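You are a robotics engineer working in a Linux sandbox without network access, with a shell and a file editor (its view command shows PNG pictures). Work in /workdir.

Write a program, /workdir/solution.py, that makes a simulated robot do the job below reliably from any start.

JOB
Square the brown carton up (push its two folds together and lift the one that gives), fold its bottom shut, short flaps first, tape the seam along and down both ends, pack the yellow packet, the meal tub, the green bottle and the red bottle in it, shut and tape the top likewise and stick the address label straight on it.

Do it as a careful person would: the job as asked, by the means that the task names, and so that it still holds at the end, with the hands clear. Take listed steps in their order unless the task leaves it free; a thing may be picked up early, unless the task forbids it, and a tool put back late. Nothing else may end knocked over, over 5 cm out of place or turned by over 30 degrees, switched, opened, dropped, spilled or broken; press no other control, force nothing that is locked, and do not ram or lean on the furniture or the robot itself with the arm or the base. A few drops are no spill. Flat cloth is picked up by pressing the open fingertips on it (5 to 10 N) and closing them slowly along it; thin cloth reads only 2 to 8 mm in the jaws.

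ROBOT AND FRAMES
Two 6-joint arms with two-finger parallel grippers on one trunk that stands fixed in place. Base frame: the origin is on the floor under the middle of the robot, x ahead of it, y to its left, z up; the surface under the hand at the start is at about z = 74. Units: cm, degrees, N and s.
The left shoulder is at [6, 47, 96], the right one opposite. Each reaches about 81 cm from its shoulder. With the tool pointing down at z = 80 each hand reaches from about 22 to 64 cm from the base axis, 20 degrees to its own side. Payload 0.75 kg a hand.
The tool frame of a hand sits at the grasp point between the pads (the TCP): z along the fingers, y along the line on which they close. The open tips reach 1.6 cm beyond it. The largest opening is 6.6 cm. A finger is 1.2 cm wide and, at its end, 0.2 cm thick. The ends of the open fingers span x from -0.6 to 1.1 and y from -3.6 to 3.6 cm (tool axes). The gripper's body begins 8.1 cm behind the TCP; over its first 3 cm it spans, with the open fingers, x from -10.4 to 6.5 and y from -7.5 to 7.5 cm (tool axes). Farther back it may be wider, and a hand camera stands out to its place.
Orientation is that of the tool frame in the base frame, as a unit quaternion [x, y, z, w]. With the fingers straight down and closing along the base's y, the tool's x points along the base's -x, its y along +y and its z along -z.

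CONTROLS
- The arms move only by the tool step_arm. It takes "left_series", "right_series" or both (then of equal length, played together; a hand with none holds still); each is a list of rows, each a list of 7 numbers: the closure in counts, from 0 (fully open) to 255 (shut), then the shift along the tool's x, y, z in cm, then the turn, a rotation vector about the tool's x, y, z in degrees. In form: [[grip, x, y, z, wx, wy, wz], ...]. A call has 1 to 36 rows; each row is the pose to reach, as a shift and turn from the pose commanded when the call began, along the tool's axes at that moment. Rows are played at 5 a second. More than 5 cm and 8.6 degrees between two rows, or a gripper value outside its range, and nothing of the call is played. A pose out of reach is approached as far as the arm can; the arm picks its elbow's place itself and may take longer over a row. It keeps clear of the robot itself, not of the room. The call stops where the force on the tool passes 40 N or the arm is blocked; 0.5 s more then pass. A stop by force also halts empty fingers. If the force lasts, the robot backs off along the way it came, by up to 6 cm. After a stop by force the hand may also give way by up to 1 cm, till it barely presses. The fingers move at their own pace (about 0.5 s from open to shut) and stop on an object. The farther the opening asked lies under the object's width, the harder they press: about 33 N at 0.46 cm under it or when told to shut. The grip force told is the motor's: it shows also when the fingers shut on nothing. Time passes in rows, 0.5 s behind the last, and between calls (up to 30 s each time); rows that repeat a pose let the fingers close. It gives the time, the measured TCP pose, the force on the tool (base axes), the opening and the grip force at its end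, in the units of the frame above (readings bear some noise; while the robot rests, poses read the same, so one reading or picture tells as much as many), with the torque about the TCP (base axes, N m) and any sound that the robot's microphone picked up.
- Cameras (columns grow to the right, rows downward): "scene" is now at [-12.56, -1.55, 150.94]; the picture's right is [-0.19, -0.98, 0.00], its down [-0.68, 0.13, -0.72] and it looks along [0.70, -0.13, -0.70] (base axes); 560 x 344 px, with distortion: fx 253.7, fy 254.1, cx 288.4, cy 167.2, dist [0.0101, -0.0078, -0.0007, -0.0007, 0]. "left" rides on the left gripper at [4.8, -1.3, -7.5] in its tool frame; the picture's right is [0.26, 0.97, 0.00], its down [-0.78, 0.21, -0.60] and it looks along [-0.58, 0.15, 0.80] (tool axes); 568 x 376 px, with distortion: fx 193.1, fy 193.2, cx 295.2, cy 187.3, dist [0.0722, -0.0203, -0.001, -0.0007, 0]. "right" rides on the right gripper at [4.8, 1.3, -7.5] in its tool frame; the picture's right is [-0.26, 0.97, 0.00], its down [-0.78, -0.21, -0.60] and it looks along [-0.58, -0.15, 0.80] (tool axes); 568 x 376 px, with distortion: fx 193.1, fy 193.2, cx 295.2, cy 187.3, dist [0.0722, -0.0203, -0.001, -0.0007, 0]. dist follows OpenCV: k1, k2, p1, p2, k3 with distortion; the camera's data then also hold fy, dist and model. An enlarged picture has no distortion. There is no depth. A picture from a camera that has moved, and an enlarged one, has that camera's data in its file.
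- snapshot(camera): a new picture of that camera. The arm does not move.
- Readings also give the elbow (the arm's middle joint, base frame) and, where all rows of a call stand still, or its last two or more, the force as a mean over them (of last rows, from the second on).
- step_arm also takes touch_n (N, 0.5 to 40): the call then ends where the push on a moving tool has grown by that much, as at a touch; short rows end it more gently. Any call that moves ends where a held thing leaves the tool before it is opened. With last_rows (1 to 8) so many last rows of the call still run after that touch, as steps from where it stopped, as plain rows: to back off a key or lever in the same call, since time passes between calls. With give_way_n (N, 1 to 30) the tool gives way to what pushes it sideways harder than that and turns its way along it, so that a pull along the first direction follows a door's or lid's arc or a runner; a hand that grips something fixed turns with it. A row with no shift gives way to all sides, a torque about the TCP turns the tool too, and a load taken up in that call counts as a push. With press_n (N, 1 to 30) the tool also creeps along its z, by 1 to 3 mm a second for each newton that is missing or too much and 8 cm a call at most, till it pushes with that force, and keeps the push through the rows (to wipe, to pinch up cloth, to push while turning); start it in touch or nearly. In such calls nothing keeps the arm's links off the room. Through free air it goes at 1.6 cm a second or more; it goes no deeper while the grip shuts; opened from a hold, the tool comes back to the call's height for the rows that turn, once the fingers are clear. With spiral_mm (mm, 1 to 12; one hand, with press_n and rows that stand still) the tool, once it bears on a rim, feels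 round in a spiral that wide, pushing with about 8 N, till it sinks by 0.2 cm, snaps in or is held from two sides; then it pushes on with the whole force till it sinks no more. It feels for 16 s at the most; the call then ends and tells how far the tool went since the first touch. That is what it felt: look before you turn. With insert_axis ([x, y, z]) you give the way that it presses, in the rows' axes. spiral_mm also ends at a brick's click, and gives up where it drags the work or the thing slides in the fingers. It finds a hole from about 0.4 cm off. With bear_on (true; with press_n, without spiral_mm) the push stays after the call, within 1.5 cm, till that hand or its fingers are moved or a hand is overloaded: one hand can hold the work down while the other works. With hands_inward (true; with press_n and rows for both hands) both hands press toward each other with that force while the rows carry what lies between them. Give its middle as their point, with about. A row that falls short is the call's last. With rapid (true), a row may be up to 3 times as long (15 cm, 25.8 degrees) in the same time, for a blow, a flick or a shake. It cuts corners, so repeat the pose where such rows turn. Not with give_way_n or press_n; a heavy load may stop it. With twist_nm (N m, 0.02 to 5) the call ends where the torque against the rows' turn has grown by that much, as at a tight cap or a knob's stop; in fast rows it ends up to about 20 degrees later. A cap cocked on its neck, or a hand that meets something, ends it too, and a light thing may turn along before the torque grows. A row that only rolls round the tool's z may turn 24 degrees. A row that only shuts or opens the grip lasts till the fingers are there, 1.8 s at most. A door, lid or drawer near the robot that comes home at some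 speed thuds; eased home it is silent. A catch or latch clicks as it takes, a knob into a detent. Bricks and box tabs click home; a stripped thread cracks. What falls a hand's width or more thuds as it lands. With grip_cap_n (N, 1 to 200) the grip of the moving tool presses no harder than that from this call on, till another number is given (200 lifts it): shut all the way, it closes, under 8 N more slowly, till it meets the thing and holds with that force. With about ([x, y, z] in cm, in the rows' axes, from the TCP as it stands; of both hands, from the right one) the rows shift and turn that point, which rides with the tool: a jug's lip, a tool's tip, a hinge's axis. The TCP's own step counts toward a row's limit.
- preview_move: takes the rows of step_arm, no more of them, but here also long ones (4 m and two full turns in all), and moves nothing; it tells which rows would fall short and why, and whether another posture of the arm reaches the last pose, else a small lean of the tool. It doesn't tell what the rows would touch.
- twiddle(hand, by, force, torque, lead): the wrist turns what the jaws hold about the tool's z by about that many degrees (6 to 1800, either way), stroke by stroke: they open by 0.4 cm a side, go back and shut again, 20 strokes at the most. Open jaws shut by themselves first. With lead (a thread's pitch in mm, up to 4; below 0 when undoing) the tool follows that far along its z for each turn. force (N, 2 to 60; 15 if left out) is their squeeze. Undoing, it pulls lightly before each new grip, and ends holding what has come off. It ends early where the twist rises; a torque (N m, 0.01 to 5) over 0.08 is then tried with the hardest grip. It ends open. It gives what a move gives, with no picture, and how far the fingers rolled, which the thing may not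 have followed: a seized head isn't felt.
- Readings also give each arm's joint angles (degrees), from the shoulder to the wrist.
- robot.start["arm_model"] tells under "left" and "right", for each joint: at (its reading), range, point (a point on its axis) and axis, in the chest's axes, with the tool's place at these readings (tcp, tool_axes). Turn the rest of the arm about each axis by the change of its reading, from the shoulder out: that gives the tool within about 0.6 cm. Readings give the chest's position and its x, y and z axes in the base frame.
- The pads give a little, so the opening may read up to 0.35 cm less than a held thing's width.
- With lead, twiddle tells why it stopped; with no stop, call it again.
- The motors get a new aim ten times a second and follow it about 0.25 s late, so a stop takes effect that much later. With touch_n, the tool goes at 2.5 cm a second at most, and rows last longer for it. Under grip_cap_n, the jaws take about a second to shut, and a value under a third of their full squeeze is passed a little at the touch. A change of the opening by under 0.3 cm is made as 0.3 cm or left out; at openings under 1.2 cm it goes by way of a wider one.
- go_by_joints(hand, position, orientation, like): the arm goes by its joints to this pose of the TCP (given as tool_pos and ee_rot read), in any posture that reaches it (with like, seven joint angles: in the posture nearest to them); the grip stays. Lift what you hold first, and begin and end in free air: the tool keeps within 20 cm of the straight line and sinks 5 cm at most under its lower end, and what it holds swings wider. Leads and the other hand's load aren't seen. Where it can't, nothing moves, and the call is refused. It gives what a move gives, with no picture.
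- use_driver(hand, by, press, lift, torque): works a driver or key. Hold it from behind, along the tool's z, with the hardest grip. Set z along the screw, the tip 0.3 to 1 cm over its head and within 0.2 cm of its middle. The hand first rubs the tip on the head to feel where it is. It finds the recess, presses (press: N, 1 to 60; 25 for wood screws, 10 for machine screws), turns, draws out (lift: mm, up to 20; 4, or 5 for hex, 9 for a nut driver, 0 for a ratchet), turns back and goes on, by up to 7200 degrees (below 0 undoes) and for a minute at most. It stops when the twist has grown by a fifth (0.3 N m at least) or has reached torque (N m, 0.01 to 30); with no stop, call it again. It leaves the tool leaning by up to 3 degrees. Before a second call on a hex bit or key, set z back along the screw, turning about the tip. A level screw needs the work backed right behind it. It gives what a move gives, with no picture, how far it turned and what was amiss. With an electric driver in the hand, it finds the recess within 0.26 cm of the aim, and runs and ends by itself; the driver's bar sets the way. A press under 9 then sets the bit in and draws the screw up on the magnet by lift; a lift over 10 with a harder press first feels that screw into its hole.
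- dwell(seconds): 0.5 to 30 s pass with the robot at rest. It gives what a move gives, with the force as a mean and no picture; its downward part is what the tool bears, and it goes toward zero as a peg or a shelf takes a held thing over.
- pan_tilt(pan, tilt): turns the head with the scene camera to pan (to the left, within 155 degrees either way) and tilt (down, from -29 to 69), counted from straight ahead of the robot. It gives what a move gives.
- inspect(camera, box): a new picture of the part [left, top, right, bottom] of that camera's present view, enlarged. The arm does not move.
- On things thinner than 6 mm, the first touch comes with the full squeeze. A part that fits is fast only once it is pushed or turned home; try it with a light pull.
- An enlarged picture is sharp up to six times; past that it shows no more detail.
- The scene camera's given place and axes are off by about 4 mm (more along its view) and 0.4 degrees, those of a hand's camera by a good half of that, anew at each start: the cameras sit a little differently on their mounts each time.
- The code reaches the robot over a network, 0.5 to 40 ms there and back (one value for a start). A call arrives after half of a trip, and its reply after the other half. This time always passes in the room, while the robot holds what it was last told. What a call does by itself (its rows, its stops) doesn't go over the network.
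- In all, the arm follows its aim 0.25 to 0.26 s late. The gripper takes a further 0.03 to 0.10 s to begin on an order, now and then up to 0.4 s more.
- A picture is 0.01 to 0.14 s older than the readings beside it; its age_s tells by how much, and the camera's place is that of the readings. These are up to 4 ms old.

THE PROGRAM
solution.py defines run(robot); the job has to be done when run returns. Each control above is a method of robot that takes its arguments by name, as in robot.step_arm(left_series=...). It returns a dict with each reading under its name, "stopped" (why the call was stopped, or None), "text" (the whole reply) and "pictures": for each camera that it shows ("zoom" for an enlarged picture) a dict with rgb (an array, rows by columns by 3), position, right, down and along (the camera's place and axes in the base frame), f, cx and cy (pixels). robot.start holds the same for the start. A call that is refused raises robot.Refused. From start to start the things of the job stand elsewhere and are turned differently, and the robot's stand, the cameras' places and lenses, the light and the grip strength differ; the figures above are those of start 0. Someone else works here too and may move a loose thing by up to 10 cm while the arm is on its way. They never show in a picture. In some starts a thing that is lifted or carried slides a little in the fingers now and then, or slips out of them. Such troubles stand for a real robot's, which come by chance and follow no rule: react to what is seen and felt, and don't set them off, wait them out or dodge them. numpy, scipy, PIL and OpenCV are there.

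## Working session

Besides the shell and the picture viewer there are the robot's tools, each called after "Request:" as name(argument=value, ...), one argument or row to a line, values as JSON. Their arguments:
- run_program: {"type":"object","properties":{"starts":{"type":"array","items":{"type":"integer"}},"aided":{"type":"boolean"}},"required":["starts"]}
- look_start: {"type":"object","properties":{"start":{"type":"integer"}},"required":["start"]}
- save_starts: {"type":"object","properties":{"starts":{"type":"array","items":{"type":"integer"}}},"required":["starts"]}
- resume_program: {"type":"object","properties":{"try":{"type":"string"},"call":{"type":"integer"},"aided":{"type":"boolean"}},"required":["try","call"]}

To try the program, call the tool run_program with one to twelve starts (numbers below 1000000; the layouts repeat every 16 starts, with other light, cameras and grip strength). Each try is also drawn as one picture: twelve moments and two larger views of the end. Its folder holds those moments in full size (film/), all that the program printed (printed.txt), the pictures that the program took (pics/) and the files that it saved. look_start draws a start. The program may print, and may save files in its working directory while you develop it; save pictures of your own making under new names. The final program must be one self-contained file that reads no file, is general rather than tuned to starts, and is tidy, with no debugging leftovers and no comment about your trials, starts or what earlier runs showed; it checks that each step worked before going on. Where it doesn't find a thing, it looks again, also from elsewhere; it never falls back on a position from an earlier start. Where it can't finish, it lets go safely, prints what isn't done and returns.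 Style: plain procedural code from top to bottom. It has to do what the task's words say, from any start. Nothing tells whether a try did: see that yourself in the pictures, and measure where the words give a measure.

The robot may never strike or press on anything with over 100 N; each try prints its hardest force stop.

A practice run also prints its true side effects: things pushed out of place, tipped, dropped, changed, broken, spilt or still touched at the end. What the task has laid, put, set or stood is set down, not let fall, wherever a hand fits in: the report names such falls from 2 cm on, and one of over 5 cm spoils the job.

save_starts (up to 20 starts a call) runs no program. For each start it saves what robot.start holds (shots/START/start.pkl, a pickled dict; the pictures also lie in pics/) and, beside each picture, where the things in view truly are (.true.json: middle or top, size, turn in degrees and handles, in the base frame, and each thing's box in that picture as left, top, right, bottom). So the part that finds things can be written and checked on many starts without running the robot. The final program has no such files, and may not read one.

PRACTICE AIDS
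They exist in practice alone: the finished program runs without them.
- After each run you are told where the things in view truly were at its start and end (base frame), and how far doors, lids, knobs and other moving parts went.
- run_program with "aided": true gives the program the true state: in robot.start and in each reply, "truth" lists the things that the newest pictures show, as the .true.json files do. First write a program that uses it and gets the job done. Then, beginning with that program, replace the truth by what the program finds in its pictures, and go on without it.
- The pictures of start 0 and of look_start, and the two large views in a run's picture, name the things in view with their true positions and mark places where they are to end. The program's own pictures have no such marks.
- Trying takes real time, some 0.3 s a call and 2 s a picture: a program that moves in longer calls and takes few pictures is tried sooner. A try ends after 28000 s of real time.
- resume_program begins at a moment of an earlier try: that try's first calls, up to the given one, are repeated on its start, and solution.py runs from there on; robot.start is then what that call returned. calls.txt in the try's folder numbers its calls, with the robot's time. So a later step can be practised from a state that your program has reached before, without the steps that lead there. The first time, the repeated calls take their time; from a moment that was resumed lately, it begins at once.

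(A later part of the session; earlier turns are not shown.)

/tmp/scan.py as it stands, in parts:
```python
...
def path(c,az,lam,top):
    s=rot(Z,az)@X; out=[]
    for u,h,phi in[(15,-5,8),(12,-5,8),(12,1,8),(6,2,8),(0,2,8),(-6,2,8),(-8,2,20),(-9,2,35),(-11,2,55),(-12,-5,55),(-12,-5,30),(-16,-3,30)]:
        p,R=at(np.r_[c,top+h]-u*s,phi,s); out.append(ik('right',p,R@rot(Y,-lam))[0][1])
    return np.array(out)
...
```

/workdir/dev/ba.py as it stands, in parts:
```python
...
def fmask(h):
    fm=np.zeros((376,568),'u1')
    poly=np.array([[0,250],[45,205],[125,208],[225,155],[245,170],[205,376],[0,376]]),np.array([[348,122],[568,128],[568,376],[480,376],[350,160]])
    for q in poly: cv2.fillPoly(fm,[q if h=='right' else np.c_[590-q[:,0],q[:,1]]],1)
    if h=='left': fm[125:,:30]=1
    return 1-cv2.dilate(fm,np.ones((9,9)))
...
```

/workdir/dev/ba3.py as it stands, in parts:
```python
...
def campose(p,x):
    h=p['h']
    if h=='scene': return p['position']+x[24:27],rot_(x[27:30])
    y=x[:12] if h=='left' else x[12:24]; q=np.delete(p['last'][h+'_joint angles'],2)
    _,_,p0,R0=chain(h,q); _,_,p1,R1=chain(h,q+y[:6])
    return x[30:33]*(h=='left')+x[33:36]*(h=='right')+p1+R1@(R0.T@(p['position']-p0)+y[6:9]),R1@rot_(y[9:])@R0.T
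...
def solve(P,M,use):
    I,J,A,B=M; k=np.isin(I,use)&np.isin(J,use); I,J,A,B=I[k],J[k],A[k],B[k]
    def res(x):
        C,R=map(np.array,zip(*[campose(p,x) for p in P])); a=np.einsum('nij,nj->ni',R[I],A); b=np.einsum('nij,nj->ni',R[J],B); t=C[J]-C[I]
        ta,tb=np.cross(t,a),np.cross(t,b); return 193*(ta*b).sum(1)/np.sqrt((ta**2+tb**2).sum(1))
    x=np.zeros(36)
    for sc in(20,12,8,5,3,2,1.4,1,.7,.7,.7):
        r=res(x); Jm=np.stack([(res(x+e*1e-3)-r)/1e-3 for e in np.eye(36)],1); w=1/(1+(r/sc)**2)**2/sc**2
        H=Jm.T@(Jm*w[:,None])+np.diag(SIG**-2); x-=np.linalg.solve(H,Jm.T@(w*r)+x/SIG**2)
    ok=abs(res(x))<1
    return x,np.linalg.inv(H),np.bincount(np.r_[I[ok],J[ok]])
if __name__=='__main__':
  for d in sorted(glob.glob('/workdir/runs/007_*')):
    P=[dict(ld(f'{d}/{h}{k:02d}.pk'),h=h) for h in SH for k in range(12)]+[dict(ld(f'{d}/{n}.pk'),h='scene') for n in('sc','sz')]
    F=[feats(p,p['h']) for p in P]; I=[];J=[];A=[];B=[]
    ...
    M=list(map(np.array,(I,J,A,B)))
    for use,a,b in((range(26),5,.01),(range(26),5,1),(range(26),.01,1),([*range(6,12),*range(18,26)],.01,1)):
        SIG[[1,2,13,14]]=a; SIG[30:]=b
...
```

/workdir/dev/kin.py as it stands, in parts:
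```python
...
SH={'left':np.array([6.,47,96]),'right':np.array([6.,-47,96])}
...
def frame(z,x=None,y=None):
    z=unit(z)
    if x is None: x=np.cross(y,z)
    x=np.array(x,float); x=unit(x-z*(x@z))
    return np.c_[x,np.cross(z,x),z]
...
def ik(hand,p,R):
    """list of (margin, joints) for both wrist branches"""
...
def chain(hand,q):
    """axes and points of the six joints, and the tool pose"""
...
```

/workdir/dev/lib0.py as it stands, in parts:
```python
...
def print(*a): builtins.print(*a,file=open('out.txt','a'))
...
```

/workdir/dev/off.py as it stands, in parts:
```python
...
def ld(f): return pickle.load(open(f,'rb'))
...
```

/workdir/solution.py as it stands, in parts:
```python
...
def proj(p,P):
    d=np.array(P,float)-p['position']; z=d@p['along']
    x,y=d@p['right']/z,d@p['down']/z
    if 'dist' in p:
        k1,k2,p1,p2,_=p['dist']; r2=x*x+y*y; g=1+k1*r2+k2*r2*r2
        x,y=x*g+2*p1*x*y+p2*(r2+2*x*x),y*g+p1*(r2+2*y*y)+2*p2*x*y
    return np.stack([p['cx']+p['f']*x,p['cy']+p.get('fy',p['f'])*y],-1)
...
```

```bash
cd /workdir
for r in 010 011 016 020; do echo "#### $r"; sed -n '/^STATE=/,$p' runs/${r}_start6/solution.py | tail -n +2; head -c 1500 runs/${r}_start6/out.txt; done; echo "### e22"; cat dev/e20.py | head -22
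```

```text
#### 010
def main():
    call('pan_tilt',pan=-15,tilt=48); snap('scene')
    G=rot(Z,10); g0=np.array([51.4,-42.1,76.9])
    P=g0+G@[-5,-1.7,-.5]; R=G@D
    jmp('right',P+[0,0,10],R); move(right=(P,R),v=2); grip(right=255,n=4)
    move(right=[(P+[0,0,1.5],R),(P+[0,-24,1.5],R),(P+[0,-24,0],R)],v=2); grip(right=0); rel('right',[0,0,12])
    R=frame([.1,.1,-1],y=[-1,1,0])
    move(right=tip([50,-18,80],R)); rel('right',[0,0,-7],v=.5,touch_n=6); st('right'); r=grip(right=0,n=5,press_n=8); print(r['text'][:200]); st('right')
    r=rel('right',[-5,-11,0],v=1,press_n=8); print([k for k in r if 'left' not in k]); st('right'); rel('right',[0,0,6])
    zoom([45,-20,80],32,'a0'); tr()
    c=np.array(S['truth']['brown carton']['centre'])
    RL=frame([0,-1,-1],y=[1,0,0]); RR=frame([0,.7,-1],y=[-1,0,0]); print(RL[:,0],RR[:,0])
    jmp('left',*tip(c+[0,12.5,15],RL)); move(left=tip(c+[0,12.5,4],RL)); rel('left',[0,0,-6],v=.5,touch_n=4); st('left'); print(S['last']['left_joint angles'])
    jmp('right',*tip(c+[0,-28,10],RR)); move(right=tip(c+[0,-28,4],RR)); rel('right',[0,0,-6],v=.5,touch_n=4); st('right'); print(S['last']['right_joint angles'])
    zoom([45,-20,80],32,'a1'); tr(); S['c']=c; mark('sq')

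    rel('left',[0,-1.3,.2]); rel('right',[0,0,.3])
    h=c+[0,-11,0.3]
    def arc(t,r=14.3): return tip(h+[0,-r*np.cos(np.radians(t)),r*np.sin(np.radians(t))],RR)
    move(right=arc(0),v=.5); st('right'); st('left')
    for i,(a,b) in enumerate([(0,20),(20,60),(60,90)]):
        move(right=[arc(t) for t in range(a+4,b+1,4)]); st('right'); st('left')
        zoom([45,-20,80],32,f'a{2+i}'); tr()
    mark('s90')
    rel('right',[0,-12,0],v=1); zoom([45,-20,80],32,'a5'); tr()
    call('dwell',seconds=10); snap('scene'); tr()
STOP 10 row 11 (right hand): touch
 r 10 p [ 49.79 -18.13  76.89] e [-0.23 -0.15  0.  ] er [-0.3  0.4  0. ] F [1.0, -0.5, 0.8] gap 6.58
t: 21.5
left_tool_pos: [34.92, 23.0, 104.61]
left_ee_rot: [0.002, 1.0, 0.007, -0.008]
left_force: [-1.0, 0.8, 0.0]
left_mean force: [-0.31, 0.51, -0.1]
left_wrist_torque: [-0.01, -0.01, -0.02]
left_fi
 r 11 p [ 50.   -18.02  76.9 ] e [-0.02 -0.04  0.01] er [-0.1  0.   0.2] F [-8.1, -5.4, 11.4] gap 6.59
['stopped', 'text', 't', 'right_tool_pos', 'right_ee_rot', 'right_force', 'right_wrist_torque', 'right_finger_gap', 'right_gripper_force', 'right_joint angles', 'right_elbow', "right joints allow a turn about the tool's z of", 'chest position', 'chest axes', 'head pan, tilt', 'truth', 'pictures']
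 r 12 p [ 46.11 -26.76  76.9 ] e [1.09 2.22 0.01] er [ 1.9 -2.5  0.1] F [6.6, 8.3, 12.7] gap 6.59
 14 bb=0 bt=0 bw=178 fb=0 ft=0 lb=0 lt=0 lw=2 rb=0 ton [46.1, -12.3, 74.2] y-89 t0
[ 0.    0.71 -0.71] [-0.   -0.82 -0.57]
STOP 17 row 6 (left hand): touch
 l 17 p [45.25  1.5  76.17] e [-0.85  0.35  0.  ] er [ 1.6  1.3 -0.4] F [2.5, -2.3, -3.1] gap 6.59
[38.7, 52.6, 0.0, 76.2, 60.8, 38.9, -96.4]
STOP 20 row 8 (right hand): touch
 r 20 p [ 45.46 -40.84  76.11] e [-0.64  0.17  0.  ] er [0.1 1.3 0.3] F [1.2, 0.8, -0.9] gap 6.59
[-7.6, 36.2, 0.0, 107.6, 45.2, 52.9, -131.0]
 21 bb=0 bt=0 bw=178 fb=0 ft=0 lb=0 lt=0 lw=2 rb=0 ton [46.1, -12.3, 74.2] y-89 t0
MARK sq 21 35.7
 r 24 p [ 45.76 -39.04  76.1 ] e [-0.34 -0.73  0.15] er [-0.3  1.1 -0.3] F [3.8, -3.2, -0.#### 011
def main():
    c=S['c']; RL=frame([0,-1,-1],y=[1,0,0]); RR=frame([0,.7,-1],y=[-1,0,0])
    h=c+[0,-11,0.3]
    def arc(t,r=12.7): return tip(h+[0.5,-r*np.cos(np.radians(t)),14.6*np.sin(np.radians(t))],rot(X,min(t,50))@RR)
    move(right=arc(0),left=(S['cmd']['left'][0]+[.6,-3.3,0],RL),v=.5); st('right'); st('left')
    for i,(a,b) in enumerate([(0,21),(21,60),(60,87)]):
        move(right=[arc(t) for t in range(a+3,b+1,3)]); st('right'); st('left')
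        zoom([45,-20,80],32,f'a{2+i}'); tr()
    mark('s90')
    rel('right',[0,-12,0],v=1); zoom([45,-20,80],32,'a5'); tr()
    call('dwell',seconds=10); snap('scene'); tr()
 r 22 p [ 46.18 -38.62  76.11] e [-0.42 -1.91  0.16] er [-0.8  1.3 -1.5] F [-4.2, -7.1, 2.4] gap 6.58
 l 22 p [46.9  -0.71 76.47] e [0.2  1.44 0.3 ] er [1.7 1.1 0.9] F [-10.6, 13.2, 5.9] gap 6.58
 r 23 p [ 46.46 -38.26  81.12] e [-0.14 -1.92  0.29] er [-1.4  0.9 -2.1] F [-5.6, -8.0, 2.3] gap 6.58
 l 23 p [47.24 -0.49 76.47] e [0.54 1.66 0.3 ] er [1.7 1.2 1.2] F [-7.1, 12.3, 7.2] gap 6.58
 24 bb=0 bt=0 bw=178 fb=0 ft=0 lb=0 lt=0 lw=2 rb=0 ton [47.3, -11.4, 75.7] y-93 t8
 r 25 p [ 48.03 -35.94  88.2 ] e [ 1.43 -4.72  0.67] er [ 0.3  0.2 -5.9] F [2.3, -24.4, 2.8] gap 6.58
 l 25 p [48.26  0.51 76.51] e [1.56 2.66 0.34] er [1.7 1.4 2.4] F [-5.7, 16.0, 11.2] gap 6.59
 26 bb=0 bt=0 bw=178 fb=0 ft=0 lb=0 lt=0 lw=2 rb=0 ton [48.4, -9.8, 78.0] y-92 t20
STOP 27 row 5 (right hand): the arm was blocked (hand on something outside)
 r 27 p [ 48.51 -35.21  89.6 ] e [0. 0. 0.] er [0. 0. 0.] F [-2.7, 0.4, 2.3] gap 6.58
 l 27 p [48.6   0.86 76.56] e [1.9  3.01 0.39] er [1.5 1.7 2.7] F [0.8, 0.4, 1.6] gap 6.59
 28 bb=0 bt=0 bw=178 fb=0 ft=0 lb=0 lt=0 lw=2 rb=0 ton [48.8, -9.4, 78.4] y-92 t23
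MARK s90 28 44.5
 30 bw=178 fb=0 ft=0 gun [51.1, -65.7, 76.9] y10 t0 lb=0 lt=0 lw=2 rb=0 ton [48.8, -10.4, 74.2] y-92 t0
 32 bw=178 fb=0 ft=0 gun [51.1, -65.7, 76.9] y10 t0 lb=0 lt=0 lw=2 rb=0 ton [48.8, -10.4, 74.2] y-92 t0
real 27
#### 016
def main():
    c=S['c']; RL=frame([0,-.84,-1],x=[-1,0,0]); RR=frame([0,.58,-1],y=[-1,0,0])
    rel('left',[0,-3,6]); grip(left=255)
    move(left=tip(c+[0,11.5,6],RL),right=tip(c+[0.3,-26.6,2],RR)); move(left=tip(c+[0,11.5,2],RL))
    rel('left',[0,0,-4],v=.3,touch_n=10); rel('right',[0,0,-4],v=.3,touch_n=10); sh()
    move(right=(S['cmd']['right'][0]+[0,1.5,0],RR),left=(S['cmd']['left'][0]+[0,-1.5,0],RL),v=.5)

    mark('t')
    for k in range(7):
        up=k in (2,3)
        r=move(right=(S['cmd']['right'][0]+([0,0,1] if up else [-.3,.8,0]),RR),left=(S['cmd']['left'][0]+([0,0,0] if up else [-.7,-.8,0]),RL),v=.3); sh(ang())
        if k==3: hzoom('right',meas('right')[0]+RR@[0,3.3,1.6],3,'a1'); hzoom('left',meas('left')[0]+RL@[0,0,1.6],3,'a0')
        if r['stopped'] or ang()[0]>10: break
    zoom([45,-20,80],32,'a5'); tr()
STOP 26 row 12 (left hand): touch
STOP 27 row 9 (right hand): touch
 l [45.24  0.34 75.33] e[-1.1  0.1  0. ] F[2. 1. 1.] r [ 45.77 -39.6   76.08] e[-0.6 -0.1  0. ] F[-1.  2.  1.]
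MARK t 28 48.8
(2.0, [46.2, -12.4, 74.2], -90.0, 0) l [45.7  -0.68 75.58] e[0.1 1.4 0.2] F[-7. 12.  6.] r [ 45.97 -39.37  76.03] e[-0.1 -2.2 -0. ] F[  2. -10.   4.]
(2.0, [46.3, -12.4, 74.2], -90.0, 0) l [45.92 -0.71 75.6 ] e[1.  2.2 0.3] F[-6. 14.  8.] r [ 45.95 -39.32  75.99] e[ 0.1 -2.9 -0.1] F[  4. -14.   2.]
(2.6, [46.2, -12.4, 74.2], -91.0, 0) l [45.96 -0.71 75.61] e[1.  2.2 0.3] F[-6. 15.  7.] r [ 45.7  -39.23  76.42] e[-0.1 -2.8 -0.7] F[  5. -12.  -5.]
(6.2, [46.2, -12.4, 74.2], -91.0, 0) l [45.97 -0.71 75.61] e[1.  2.2 0.3] F[-4. 14.  6.] r [ 45.6  -39.14  77.35] e[-0.2 -2.8 -0.7] F[  4. -11.  -5.]
(6.5, [46.2, -12.4, 74.2], -92.0, 0) l [46.11 -0.7  75.63] e[1.9 3.  0.3] F[-7. 20.  9.] r [ 45.49 -39.11  77.42] e[-0.  -3.5 -0.7] F[  6. -16.  -3.]
(6.5, [46.3, -12.4, 74.2], -93.0, 0) l [46.35 -0.73 75.63] e[2.8 3.7 0.3] F[-8. 25. 12.] r [ 45.35 -39.09  77.43] e[ 0.1 -4.3 -0.6] F[  5. -19.  -3.]
(6.2, [46.5, -12.4, 74.2], -93.0, 0) l [46.61 -0.72 75.64] e[3.8 4.6 0.3] F[-10.  29.  13.] r [ 45.2  -39.07  77.33] e[ 0.3 -5.1 -0.8] F[  4. -23.  -2.]
 40 bt=0 bw=173 fb=0 lb=0 lt=0 lw=6 rb=0 rt=0 rw=6 ton [46.5, -12.4, 74.2] y-93 t0
real 44
#### 020
def main():
    RL=S['cmd']['left'][1]; RR=S['cmd']['right'][1]
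    rel('left',[0,3,8],v=2); sh(ang())
    rel('left',[0,8,16],v=3); sh(ang())
    p0=S['cmd']['right'][0]+[0,-1,0]
    def arc(t,r=15): a=np.radians(t); return (p0+[0,-r*np.cos(a),r*np.sin(a)-15],RR)
    last=90
    for t in (110,130,150,160):
        move(right=[arc(x) for x in range(last+5,t+1,5)],hold=1); sh(ang()); last=t
    zoom([45,-10,82],28,'a0')
    for t in (140,120,100):
        move(right=[arc(x,15+(160-x)*.08) for x in range(last-5,t-1,-5)],hold=1); sh(ang()); last=t
    rel('right',[0,-5,6]); sh(ang())
    call('dwell',seconds=10); sh(ang())
    zoom([45,-10,82],28,'a1'); tr(); mark('tube')
(90.2, [46.8, -12.8, 74.2], -90.0, 1) l [44.73 -0.1  82.51] e[-1.1 -0.3 -0.8] F[ 8. -8. -4.] r [ 46.7  -25.    90.86] e[ 0.2 -1.   0.7] F[-3. -4.  7.]
(90.4, [46.8, -12.8, 74.2], -90.0, 1) l [44.98  7.81 98.15] e[-0.9 -0.4 -1.2] F[-1.  0. -4.] r [ 46.7  -24.95  90.86] e[ 0.2 -0.9  0.7] F[-3. -4.  6.]
(108.8, [46.8, -12.8, 74.3], -90.0, 1) l [44.96  7.83 98.2 ] e[-0.9 -0.4 -1.1] F[-0.  1. -5.] r [ 46.63 -20.2   90.14] e[ 0.1 -0.3  0.9] F[-3. -2.  8.]
(128.2, [46.6, -12.3, 74.2], -91.0, 0) l [44.97  7.83 98.27] e[-0.9 -0.4 -1.1] F[ 0. -1. -4.] r [ 46.21 -16.16  86.59] e[-0.3 -0.8 -0. ] F[-6. -5.  1.]
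(135.0, [47.6, -9.6, 74.2], -92.0, 0) l [44.99  7.85 98.33] e[-0.9 -0.4 -1. ] F[-0. -0. -3.] r [ 47.34 -12.99  84.78] e[ 0.8 -1.   2.1] F[ -9. -11.  20.]
STOP 39 row 3 (right hand): the force on the tool passed its limit at 40 N (the readings are from after the stop)
(135.0, [48.4, -8.1, 74.2], -92.0, 0) l [45.01  7.88 98.35] e[-0.8 -0.3 -1. ] F[-2.  1. -0.] r [ 48.11 -11.61  84.78] e[0. 0. 0.] F[-2. -2.  2.]
(127.2, [47.8, -7.1, 74.2], -93.0, 0) l [45.02  7.88 98.35] e[-0.8 -0.3 -1. ] F[-0.  0.  0.] r [ 46.69 -12.34  85.23] e[ 0.2 -0.  -0.6] F[ 7.  4. -3.]
(99.1, [48.0, -5.6, 74.2], -92.0, 0) l [45.02  7.87 98.35] e[-0.8 -0.4 -1. ] F[-1.  1.  0.] r [ 46.54 -15.65  90.39] e[ 0.   0.3 -0.5] F[ 9.  4. -2.]
(85.7, [48.0, -5.6, 74.2], -92.0, 0) l [45.02  7.87 98.35] e[-0.8 -0.4 -1. ] F[-1.  0. -0.] r [ 46.48 -21.36  94.23] e[-0.   0.2 -0.4] F[ 9.  4. -0.]
(85.7, [48.0, -5.6, 74.2], -92### e22
def main():
    e=S['truth']['brown carton back bottom flap']; p=np.array(e['pivot'])
    R=frame([1,0,0],[0,-1,0])
    move(left=([36,24,108],D)); grip(right=100)
    move(right=[([30,-20,102],R),(p+[-12,0,.8],R)])
    move(right=(p+[1,0,.8],R),hold=1); grip(right=255)
    move(right=[(p+[-1,-1,6],rot(Y,20)@R),(p+[0,-3,11],rot(Y,50)@R),([48,-12,96],rot(Y,90)@R),([44,-15.5,95],D)],hold=1)
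    move(right=([44,-15.5,91.9],None),v=.5,hold=2); grip(right=100); tr()
    move(right=[([44,-15.5,103],None),([44,-20,105],lean(-15,-30))]); see(); tr(); mark('up')
    grip(left=255,right=255)
    def short(d,h,k,**kw): move(left=B(-11+d,0,h,lean(-25,20+20*k)),right=B(11-d,0,h,lean(-8,-20-25*k)),**kw)
    short(-3,11,1); short(-3,6,1); tr()
    short(1,6,1,v=.5); tr(); short(2.5,4,.7,v=.5); tr(); short(4.5,-.5,0,v=.5,hold=3); tr(); zoom([44,-8,88],25,'a0')
    short(1,10,.3); tr(); see()
    move(left=([34,20,108],lean(-20,30))); grip(right=0)
    move(right=B(-11+2,0,10,D)); move(right=B(-11+2,0,-4.8,D),v=.7,hold=1); tr(); st('right')
    play({'right':[B(-11+2-2*t,0,-4.8,D)+(150*t,) for t in np.linspace(.1,1,10)]+[B(-11,0,-4.8,D)]*5}); tr('pinch'); st('right'); zoom([44,-8,88],25,'a1')
    play({'right':[B(-11+2-2*t,0,-4.8,D)+(150*t,) for t in np.linspace(.9,0,6)]})
    move(right=B(-11+2,0,11,D),v=1.5); tr('rel'); see(); mark('ob')
    RC=lean(-15,0,-X); RC=frame(RC[:,2],y=[0,1,0])
    move(right=B(7,-5.7,11,RC)); move(right=B(7,-5.7,-1,RC),v=.7,hold=1); tr('corner'); st('right')
    play({'right':[B(7,-5.7-1.8*t,-1,RC)+(255*t,) for t in np.linspace(.1,1,10)]+[B(7,-7.5,-1,RC)]*2}); tr('pinched'); st('right'); zoom([44,-8,88],25,'a2')
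```

```bash
cd /workdir; python3 - <<'E'
import json,glob,numpy as np
for s in range(16):
    T={}
    for f in glob.glob(f'shots/{s}/pics/*.true.json'):
        for e in json.load(open(f))['things']: T[e['name']]=e
    o=[]
    for k in('brown carton','red tape gun','label feeder','yellow packet','meal tub','green bottle','red bottle'):
        e=T.get(k)
        o.append('%-14s'%('-' if not e else '%.0f,%.0f'%tuple(e['centre'][:2])+(' y%.0f'%e['yaw'] if len(o)<4 else '')))
    print(s,*o)
E
```

```text
0 -              -              64,21 y-93     48,31 y-106    40,18          48,22          52,12         
1 48,-8 y-87     -              66,14 y-88     53,28 y-81     41,14          49,16          35,24         
2 44,-5 y-109    -              61,17 y-101    46,29 y92      32,29          36,15          28,19         
3 50,-6 y-87     -              67,14 y-112    53,27 y-5      53,12          40,14          43,24         
4 50,-6 y-84     -              63,16 y-93     43,28 y136     58,28          49,11          41,14         
5 43,-6 y-77     -              66,17 y-102    58,31 y32      49,13          40,11          50,25         
6 50,-4 y-90     -              64,17 y-90     55,32 y-180    50,24          34,22          49,14         
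7 -              -              64,17 y-90     57,30 y31      50,15          40,20          39,31         
8 -              -              63,20 y-107    51,29 y99      46,15          38,12          43,24         
9 43,-7 y-91     -              50,16 y-85     49,28 y153     38,10          32,20          34,29         
10 -              51,-42 y10     64,17 y-90     47,32 y40      34,29          44,13          36,18         
11 51,-5 y-90     -              64,17 y-90     46,27 y21      58,28          39,17          38,28         
12 45,-4 y-90     -              59,17 y-90     41,27 y-143    46,12          33,18          33,26         
13 43,-6 y-82     -              54,15 y-91     64,27 y161     38,11          39,22          39,30         
14 50,-4 y-90     -              64,17 y-90     51,13 y-40     34,16          50,22          42,33         
15 51,-6 y-84     -              63,23 y-87     38,29 y-51     46,12          37,12          50,23         
```

```bash
cd /workdir; for r in 019 037; do echo "#### $r"; sed -n '/^def main/,$p' runs/${r}_start6/solution.py | head -12; head -c 1000 runs/${r}_start6/out.txt; done; cd shots; python3 - <<'E'
import sys; sys.path.insert(0,'/workdir/dev')
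from off import *
ims=[]
for s in range(16):
    p=ld(f'/workdir/shots/{s}/start.pkl')['pictures']['scene']
    U,V=np.meshgrid(np.arange(45,-95,-.4),np.arange(90,15,-.4)); uv=(proj(p,np.stack([V,U,U*0+74],-1))-.5).astype('f4')
    im=cv2.remap(p['rgb'],uv[...,0],uv[...,1],cv2.INTER_LINEAR)[...,::-1].copy()
    for x in(30,50,70):
        for y in range(-80,41,20): cv2.circle(im,(int((45-y)/.4),int((90-x)/.4)),1,(255,255,0),-1)
    ims.append(im)
cv2.imwrite('/workdir/pics/m.png',np.vstack([np.hstack(ims[i:i+4]) for i in range(0,16,4)]))
E
```

```text
#### 019
def main():
    RL=S['cmd']['left'][1]; RR=S['cmd']['right'][1]
    rel('right',[0,0,5],v=1); sh(ang())
    call('dwell',seconds=10); sh(ang())
    rel('left',[0,0,14],v=2); sh(ang())
    zoom([45,-15,82],28,'a0'); tr(); mark('tube')
    e=S['truth']['brown carton back bottom flap']; p=np.array(e['pivot']); C=rot(Z,ang()[2]+90)
    grip(right=255); R=frame([.8,.6,-.7],x=[0,0,-1])
    move(right=[(S['cmd']['right'][0]+[0,0,8],None),tip(p+C@[-6,0,7],R)])
    def fa(t): a=np.radians(t); return tip(p+C@[-6*np.cos(a),0,-6*np.sin(a)]+[0,0,.7],R)
    for t in (45,90,115):
        move(right=[fa(x) for x in range(0,t+1,5)],hold=3); tr(t)
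state mismatch
(71.6, [45.8, -18.9, 74.2], -87.0, 0) l [45.03 -2.46 75.37] e[ 0. -0.  0.] F[0. 1. 2.] r [ 45.91 -26.11  93.53] e[-0.4 -0.8 -1.8] F[-0. -0. -4.]
(70.4, [45.8, -18.9, 74.2], -87.0, 0) l [45.02 -2.47 75.37] e[-0. -0.  0.] F[0. 1. 1.] r [ 46.03 -26.12  93.79] e[-0.3 -0.8 -1.5] F[ 2.  1. -2.]
(70.4, [45.8, -18.9, 74.2], -87.0, 0) l [44.68 -2.14 87.69] e[-0.4  0.3 -1.7] F[-0.  0. -5.] r [ 46.04 -26.13  93.82] e[-0.3 -0.8 -1.5] F[ 1.  2. -2.]
 37 bb=0 bt=0 bw=109 fb=1 lb=0 lt=0 lw=70 rb=0 rt=0 rw=70 ton [45.8, -18.9, 74.2] y-87 t0
MARK tube 37 107.0
45 40 bb=2 bt=0 bw=139 fb=1 lb=0 lt=0 lw=41 rb=0 rt=0 rw=41 ton [46.0, -18.8, 74.2] y-88 t0
rel 41 bb=1 bt=0 bw=135 fb=1 ft=0 lb=0 lt=0 lw=44 rb=0 rw=44 ton [46.0, -18.8, 74.2] y-88 t0
later 42 bb=1 bt=0 bw=135 fb=1 ft=0 lb=0 lt=0 lw=44 rb=0 rw=44 ton [46.0, -18.8, 74.2] y-88 t0
90 43 bb=1 bt=0 bw=147 fb=1 lb=0 lt=0 lw=32 rb=0 rt=0 rw=32 ton [46.6, -18.7, 74.2] y-88 t0
rel 44 bb=1 bt=0 bw=136 fb=1 ft=0 lb=0 lt=0 lw=43 rb=0 rw=43 to#### 037
def main():
    e=S['truth']['brown carton back bottom flap']; p=np.array(e['pivot'])
    R=frame([1,0,0],[0,-1,0]); C=rot(Z,-50); c=np.array([43,-11,91.8]); U0=C@X
    move(left=([36,24,108],D)); grip(right=100)
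    move(right=[([30,-20,102],R),(p+[-12,0,.8],R)])
    move(right=(p+[1,0,.8],R),hold=1); grip(right=255); g=c+C@[-1,-7.5,.1]
    move(right=[(p+[-1,-1,6],rot(Y,20)@R),(p+[0,-3,11],rot(Y,50)@R),([48,-12,96],rot(Y,90)@R),(g+[0,0,3],C@D)],hold=1)
    move(right=(g,None),v=.5,hold=2); grip(right=60,left=60); tr()
    move(right=(g+[0,0,12],C@lean(-8,-20,-X))); see(U0); tr(); mark('up')
    def sq(t): d,h=arc(t,4.8); return dict(left=B(-11+d,0,h,lean(-35,0,-X)),right=B(11-d,0,h,lean(10,0,-X)))
    move(left=B(-14,0,11,lean(-35,0,-X)),right=B(13.5,-3,10.5,lean(0,-15,-X))); move(**sq(-20)); tr()
    for a in(-20,25,70):
 54 bb=0 bt=0 bw=97 fb=1 lb=0 lw=82 rb=0 rt=0 rw=82 ton [49.7, -6.0, 86.9] y129 t90
 55 bb=0 bt=0 bw=97 fb=1 lb=0 lw=82 rb=0 rt=0 rw=82 ton [49.7, -6.0, 86.9] y129 t90
MARK up 55 110.8
 57 bb=0 bw=97 fb=1 lb=0 lt=0 lw=82 rb=0 rt=0 rw=82 ton [49.7, -6.0, 86.9] y129 t90
25 58 bb=0 bw=126 fb=0 lb=2 lt=0 lw=53 rb=3 rt=0 rw=53 ton [47.8, -5.7, 86.9] y165 t90
 l [35.86 -2.8  97.2 ] e[-1.4 -0.1 -1. ] F[-6. 10. -2.] r [ 49.51 -17.7   97.58] e[ 0.6 -0.5 -0.7] F[13.  6.  2.]
70 59 bb=0 bw=138 fb=0 lb=3 lt=0 lw=41 rb=1 rt=0 rw=41 ton [46.4, -5.0, 86.9] y-172 t90
 l [36.92 -4.63 94.26] e[-1.7 -0.2 -0.6] F[-7. 10.  2.] r [ 48.28 -16.14  94.65] e[ 0.7 -0.6 -0.3] F[12.  6.  3.]
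115 60 bb=0 bt=0 bw=144 fb=-1 lb=3 lt=0 lw=35 rb=1 rw=35 ton [46.9, -5.6, 86.9] y-169 t90
 l [37.38 -5.62 93.82] e[-1.1 -1.3  2.6] F[ 1. -4. 17.] r [ 48.15 -15.84  92.1 ] e[ 0.5 -0.2  0.8] F[1. 0. 4.]
rel 63 bb=0 bw=114 fb=-1 ft=0 lb=1 lt=0 lw=65 rb=0 rw=65 ton [44.4, 1.5, 86.9] y177 t90
MARK sq 63 126.6
REACH right -30 65
REA
```

View /workdir/pics/m.png

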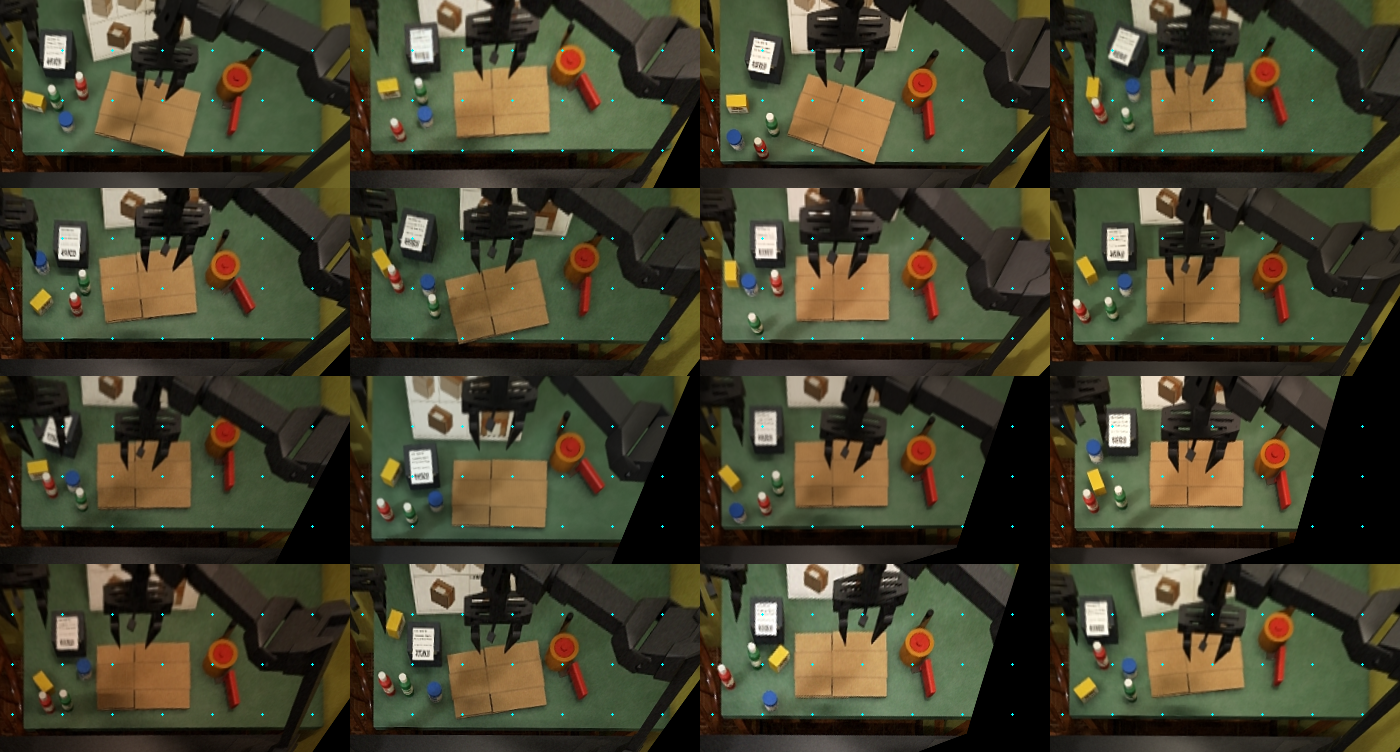

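```bash
cd /workdir/dev; cat > stiff.py <<'E'
from off import *
A=[]
for d in sorted(glob.glob('/workdir/runs/0[2-4]*/states.pkl')):
    St=ld(d); prev={}
    for n in sorted(St):
        s=pickle.loads(St[n]); r=s['last']
        for h in SH:
            q=np.delete(r[h+'_joint angles'],2); p,R=np.array(r[h+'_tool_pos']),Ro.from_quat(r[h+'_ee_rot']).as_matrix()
            qc=ik(h,*s['cmd'][h])[0][1]; qm=ik(h,p,R)[0][1]
            if qc is None or qm is None or q[4]<20: continue
            ax,pt,P,_=chain(h,q); W=np.r_[r[h+'_force'],r[h+'_wrist_torque']]
            tau=np.cross(ax,(P-pt)/100)@W[:3]+ax@W[3:]; e=np.delete(qm-qc,2)
            if h in prev and abs(q-prev[h]).max()>.3 and abs(e).max()<8: A.append(np.r_[tau,e,q-prev[h],q,int(d.split('/')[3][:3])])
            prev[h]=q
A=np.array(A); print(len(A))
for j in range(6):
    t,e=A[:,j],A[:,6+j]; f=least_squares(lambda x:x[0]*t+x[1]-e,[1,0],loss='cauchy',f_scale=.05); print(j,'deg/Nm',f.x.round(3).tolist(),'res',np.median(abs(f.fun)).round(3),'e',np.percentile(e,[1,10,50,90,99]))
    m=A[:,12+j]; print('   up',np.percentile(e[m>3],[10,25,50,75,90]),'down',np.percentile(e[m<-3],[10,25,50,75,90]))
    o=np.argsort(t); print('   ',[(round(np.median(t[k]),1),round(np.median(e[k]),2)) for k in (o[:8],o[8:40],o[40:200],o[-200:-40],o[-40:-8],o[-8:])])
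E
python3 stiff.py | sed 's/np.float64//g'
```

```text
717
0 deg/Nm [0.535, 0.07] res 0.38 e [-3.61 -0.95 -0.02  0.91  3.93]
   up [-0.93 -0.44 -0.16  0.21  0.67] down [-0.24 -0.03  0.22  0.44  1.11]
    [((-6.3), (-3.45)), ((-4.0), (-2.09)), ((-1.2), (-0.36)), ((0.6), (0.15)), ((1.8), (0.21)), ((6.4), (4.97))]
1 deg/Nm [0.216, -0.024] res 0.537 e [-2.63 -1.03 -0.03  1.39  3.05]
   up [-0.93 -0.65 -0.34  0.25  0.83] down [-0.64  0.    0.47  1.18  2.57]
    [((-11.6), (-2.74)), ((-8.5), (-1.23)), ((-2.3), (-0.48)), ((0.9), (-0.12)), ((2.5), (1.4)), ((5.3), (1.89))]
2 deg/Nm [0.247, 0.312] res 0.327 e [-3.11 -1.43  0.01  1.15  1.96]
   up [-2.08 -0.79 -0.21  0.16  0.38] down [-1.25 -0.2   0.69  1.15  1.39]
    [((-10.4), (-2.15)), ((-5.8), (-1.35)), ((-2.7), (-0.41)), ((2.4), (0.89)), ((3.4), (0.14)), ((3.8), (0.65))]
3 deg/Nm [0.559, 0.028] res 0.477 e [-1.65 -0.81  0.1   1.5   4.02]
   up [-1.09 -0.48  0.12  0.71  1.17] down [-0.51 -0.08  0.43  1.25  2.19]
    [((-1.7), (-1.67)), ((-1.0), (-0.53)), ((-0.4), (0.18)), ((0.4), (0.11)), ((1.2), (0.74)), ((2.4), (1.5))]
4 deg/Nm [-0.003, -0.027] res 0.389 e [-1.57 -0.65  0.    2.62  3.7 ]
   up [-0.71 -0.53 -0.13  0.52  2.62] down [-0.32 -0.13  0.11  0.67  2.76]
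    [((-3.8), (-1.48)), ((-2.6), (0.13)), ((-1.6), (0.05)), ((1.7), (-0.0)), ((3.0), (2.01)), ((3.4), (2.81))]
5 deg/Nm [1.891, 0.067] res 0.416 e [-3.8  -1.19 -0.05  0.99  3.69]
   up [-1.56 -0.96 -0.3   0.11  0.53] down [-0.89 -0.22  0.15  0.67  1.66]
    [((-0.7), (-2.67)), ((-0.3), (-0.5)), ((-0.1), (-0.19)), ((0.1), (0.27)), ((0.4), (0.3)), ((0.7), (-0.68))]
```

```bash
cd /workdir/dev
python3 - <<'E'
s=open('ba3.py').read()
s=s.replace("for use,a,b in((range(26),5,.01),(range(26),5,1),(range(26),.01,1),([*range(6,12),*range(18,26)],.01,1)):","for use,a,b in((range(26),.5,.7),([*range(6,12),*range(18,26)],.5,.7),([*range(6),*range(12,18),24,25],.5,.7)):")
s=s.replace("(20,12,8,5,3,2,1.4,1,.7,.7,.7)","(20,12,8,5,3,2,1.4,1,1,1,1,1,1,1,1)")
s=s.replace("    ok=abs(res(x))<1\n","""    ok=abs(res(x))<1
    C,R=map(np.array,zip(*[campose(p,x) for p in P])); a=np.einsum('nij,nj->ni',R[I],A); b=np.einsum('nij,nj->ni',R[J],B); t=C[J]-C[I]
    n=np.cross(a,b); W=C[I]+a*((np.cross(t,b)*n).sum(1)/(n*n).sum(1))[:,None]; W=W[ok&((n*n).sum(1)>.04)]
    W=W[(W[:,0]>32)&(W[:,0]<68)&(abs(W[:,1]+15)<50)]; print('   ',np.histogram(W[:,2],np.arange(73,76.1,.2))[0],np.histogram(W[:,2],np.arange(80,83.1,.2))[0])
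""")
open('ba4.py','w').write(s)
E
python3 ba4.py
```

```text
    [  9   7  12  14  19  20  35  60 115 273 119  21  15   8  10] [ 4  5  3  2  1 14 18 16  4  0  1  0  1  0  0]
10 4780 [ 50.77 -11.38] 947 [-0.3  0.2 -0.4  1.2 -3.  -3.3] [-0.9  0.  -0.2  2.9 -2.4  3.4] [ 0.4 -0.7 -0.1] [ 0.8  0.4 -0.2] [-0.2  0.3 -0.2  0.2 -0.4 -0.3] [-0.18 -0.05]
    [ 1  1  1  5  1  3  9  6  8 20 25 49 14  5  2] [2 0 1 2 0 0 2 5 0 0 1 0 0 0 0]
10 1428 [ 50.81 -11.5 ] 946 [-0.4 -0.  -0.2  1.3 -2.8 -3.3] [-0.9 -0.1  0.   2.8 -2.5  3.2] [ 0.3 -0.8  0.2] [0.7 0.4 0.1] [-0.3  0.1  0.   0.2 -0.2 -0. ] [-0.05 -0.05]
    [ 4  1  5  5  8  8  8 14 44 89 50  8  4  6  6] [ 0  1  0  0  1 10  8 12  5  0  0  0  0  0  0]
10 1046 [ 50.74 -11.4 ] 946 [-0.2  0.1 -0.3  1.2 -3.1 -3.2] [-0.9  0.1 -0.3  2.8 -2.4  3.4] [ 0.4 -0.6 -0.1] [ 0.7  0.4 -0.1] [-0.3  0.4 -0.2  0.1 -0.4 -0.2] [-0.05  0.01]
    [  1   0   5  11  11  15  26  46  65 126 288 189  60  54  31] [ 2  1  0  2  8  9 16 15  8  1  2  0  0  1  0]
14 5327 [ 50.04 -11.45] 938 [ 1.6  0.  -0.2 -5.5  1.9 -3.1] [ 0.  -0.1  0.1 -0.8  2.8 -1.5] [ 0.4  0.3 -0.4] [ 0.3 -0.6 -0.1] [ 0.5 -0.3 -0.5  0.8  0.3 -0.2] [-0.25  0.07]
    [ 1  0  1  2  1  2  1 11 22 34 50 20 11 20  4] [0 2 0 0 2 1 2 2 0 1 0 0 0 0 0]
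14 1432 [ 49.11 -11.18] 918 [ 2.8  0.7 -0.5 -5.2  2.  -2.2] [ 1.1 -0.5  0.3 -0.8  2.7 -0.7] [-0.4  0.8 -0. ] [-0.6 -0.6 -0.1] [ 0.6  1.   0.3  0.6 -0.4 -0.4] [0.11 0.15]
    [ 0  1  0  0  1  3  8 14  9 10 33 80 40 24  8] [ 1  0  0  2  2  1  5 13  8  4  2  0  0  0  1]
14 971 [ 49.85 -11.4 ] 927 [ 1.5  0.1 -0.1 -5.5  1.9 -3.2] [-0.2  0.  -0.  -0.8  2.8 -1.6] [ 0.1  0.3 -0.2] [ 0.1 -0.5 -0.1] [ 0.1 -0.4 -0.3  0.4  0.5 -0.1] [-0.05  0.17]
    [  4   3   4  11   9  25  20  35  60  70 185 362  69  16  11] [ 2  4  5  2  2  7 17 11  7  2  0  0  0  0  0]
t6 4379 [ 49.96 -11.44] 937 [-0.6 -0.2  0.5  0.6  0.6 -1. ] [ 0.2  0.   0.1 -0.2 -1.4  1. ] [ 0.1  0.4 -0. ] [ 0.1  0.5 -0.1] [ 0.1 -0.2  0.1 -0.1  0.1 -0. ] [-0.03  0.12]
    [ 0  0  0  2  2  7  7 10 10 17 55 38  6  2  1] [0 1 1 0 0 0 0 1 2 0 0 0 0 0 0]
t6 1150 [ 49.73 -11.5 ] 934 [-0.4  0.1  0.4  0.6  0.5 -0.8] [ 0.3  0.1  0.1 -0.2 -1.4  1.1] [-0.   0.4 -0.1] [-0.   0.5 -0.2] [ 0.1  0.   0.2 -0.1 -0.  -0.1] [-0.05  0.07]
    [  0   2   3   4   4   8  14  16  22  35 114  50   5   5   0] [ 0  2  0  2  1  8 14  4  1  2  0  0  0  0  0]
t6 921 [ 49.9  -11.43] 936 [-0.7 -0.   0.4  0.7  0.6 -1.2] [ 0.3 -0.   0.1 -0.2 -1.4  1.1] [ 0.1  0.5 -0.1] [ 0.1  0.5 -0.2] [ 0.  -0.1  0.1 -0.   0.  -0.2] [-0.02  0.09]
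    [  4   1   7   7   7  26  17  36  64 100 329 265  48  16  11] [ 1  3  6  0  3 17 22 16 19  4  2  3  1  0  1]
t7 4958 [ 49.72 -11.62] 944 [-0.4 -0.  -0.4  1.8  1.7 -0.8] [-0.2 -0.2 -0.4  0.7 -0.9 -1.1] [0.  0.5 0.2] [-0.5  0.2  0. ] [ 0.5  0.3 -0.  -0.8 -0.3 -0.3] [-0.1   0.07]
    [ 0  0  1  1  0  2  3  6  7 13 25 99 24  6  3] [0 0 2 2 0 1 1 0 4 2 0 0 1 0 0]
t7 1373 [ 49.8  -11.59] 942 [-0.6 -0.3 -0.3  1.8  1.8 -1. ] [-0.2 -0.2 -0.4  0.7 -0.9 -1.1] [-0.   0.4  0.3] [-0.5  0.2  0.1] [ 0.3  0.1 -0.1 -0.8 -0.2 -0.3] [-0.02  0.12]
    [  1   1   3   3   2   9   8  14  15  41 100  42   9   1   4] [ 0  1  0  0  3 12 18  9  9  4  1  1  0  0  0]
t7 946 [ 49.74 -11.6 ] 943 [-0.5  0.  -0.4  1.8  1.7 -0.8] [-0.2 -0.3 -0.4  0.7 -0.8 -1.1] [0.  0.5 0.3] [-0.4  0.2 -0.1] [ 0.4  0.3  0.1 -0.7 -0.2 -0.5] [0.02 0.06]
```

```bash
cd /workdir/dev; cat > pose_sel.py <<'E'
from ba import *
rng=np.random.default_rng(0)
p0={h:ld(f'/workdir/runs/007_start6/{h}00.pk') for h in SH}
KEY=np.array([[x,y,75] for x in(38,47,56) for y in(-28,-18,-8,2)]+[[74,y,z] for y in(-22,-10,2) for z in(78,88)]+[[60,17,81],[45,16,78],[42,26,78],[50,-43,78]],float)
def cam(h,P,R):
    p=p0[h]; P0=np.array(p['last'][h+'_tool_pos']); Q=R@Ro.from_quat(p['last'][h+'_ee_rot']).as_matrix().T
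    return dict(p,position=P+Q@(p['position']-P0),**{k:Q@p[k] for k in('right','down','along')})
def jac(h,q,pt=None):
    ax,pts,P,R=chain(h,q); Z3=np.zeros((3,3)); m=0 if pt is None else 1; pt=P if pt is None else pt
    return np.vstack([np.hstack([np.cross(ax,pt-pts).T*np.pi/180,np.eye(3),R*m,Z3]),np.hstack([ax.T,Z3,Z3,R*m])])
SIG=np.array([1.2,.5,.5,3,3,3,.7,.7,.7]+[.15]*6)
for h,sg in(('left',1),('right',-1)):
    fm=fmask(h); C=[]
    while len(C)<300:
        q=np.array([rng.uniform(15,70),rng.uniform(-15,55),rng.uniform(45,125),rng.uniform(-90,90),rng.uniform(25,110),rng.uniform(-130,130)]).round()
        _,_,P,R=chain(h,q); c=cam(h,P,R)
        if not 90<P[2]<106 or not 24<P[0]<52 or (P+R@[-10.4,0,-10])[2]<90 or (P+R@[-10.4,0,-10])[0]>58 or c['position'][2]<95 or sg*P[1]<-8: continue
        d=KEY-c['position']; uv=proj(c,KEY); ok=(d@c['along']>.45*np.linalg.norm(d,axis=1))&(uv>5).all(1)&(uv<[563,371]).all(1)
        ok[ok]=fm[uv[ok,1].astype(int),uv[ok,0].astype(int)]>0
        if ok[:12].sum()>=7 and ok[12:18].sum()>=3 and ok.sum()>=13: J=jac(h,q,c['position'])/np.array([.1]*3+[.15]*3)[:,None]; C.append((q,J.T@J,P))
    W=np.vstack([jac(h,np.delete(ik(h,[x,y,z],frame(d,x=[-1,sg,0]))[0][1],2))[:3] for x,y,z,d in[(40,8*sg,80,[0,0,-1]),(45,30*sg,78,[0,0,-1]),(38,-3*sg,92,[1,0,-1]),(45,0,85,[0,-sg,-1]),(43,10*sg,105,[0,-sg,0])]])
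    def cost(sel): return np.trace(W@np.linalg.inv(np.diag(SIG**-2)+sum(C[i][1] for i in sel))@W.T)
    sel=list(range(9))
    for it in range(3):
        for k in range(9): sel[k]=min((i for i in range(300) if i not in sel or i==sel[k]),key=lambda i:cost(sel[:k]+[i]+sel[k+1:]))
    Q=np.array([C[i][0] for i in sel]); q0=np.array([40,10,80,0,85,40]); Dm=np.linalg.norm(np.r_[Q,[q0]][:,None]-np.r_[Q,[q0]],axis=2)
    o=min(itertools.permutations(range(9)),key=lambda o:sum(Dm[a,b] for a,b in zip((9,)+o,o+(9,))))
    print(h,np.sqrt(cost(sel)/5),Q[list(o)].astype(int).tolist()); print([C[sel[i]][2].round().tolist() for i in o])
E
time python3 pose_sel.py
```

```text
left 0.07799167341271197 [[60, 48, 46, -7, 74, 55], [32, 42, 51, 56, 65, 117], [15, 38, 95, 81, 104, -20], [17, 21, 115, 89, 95, -16], [23, 3, 108, 63, 68, -97], [18, -12, 123, 41, 43, -128], [69, 26, 91, -71, 49, -124], [66, 37, 71, -76, 70, -52], [64, 37, 63, -24, 92, 10]]
[[38.0, -4.0, 90.0], [51.0, 1.0, 102.0], [39.0, 18.0, 97.0], [34.0, 18.0, 101.0], [36.0, 16.0, 104.0], [39.0, 27.0, 101.0], [39.0, 1.0, 96.0], [46.0, 3.0, 101.0], [35.0, 7.0, 93.0]]
right 0.07916138211284114 [[26, 7, 114, 88, 39, 78], [16, -6, 124, 81, 52, 3], [20, 5, 111, 35, 51, -93], [27, 20, 65, 16, 91, -95], [66, 32, 89, -81, 80, -102], [66, 44, 57, -60, 106, -72], [67, 42, 61, -29, 88, 49], [64, 47, 49, -32, 82, 100], [49, 39, 48, 17, 88, 72]]
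[[44.0, -15.0, 101.0], [39.0, -21.0, 104.0], [42.0, -25.0, 95.0], [45.0, -21.0, 106.0], [43.0, -11.0, 98.0], [40.0, -11.0, 99.0], [35.0, -4.0, 90.0], [40.0, -0.0, 92.0], [38.0, -2.0, 98.0]]
real	0m4.178s
user	0m4.319s
sys	0m0.040s
```

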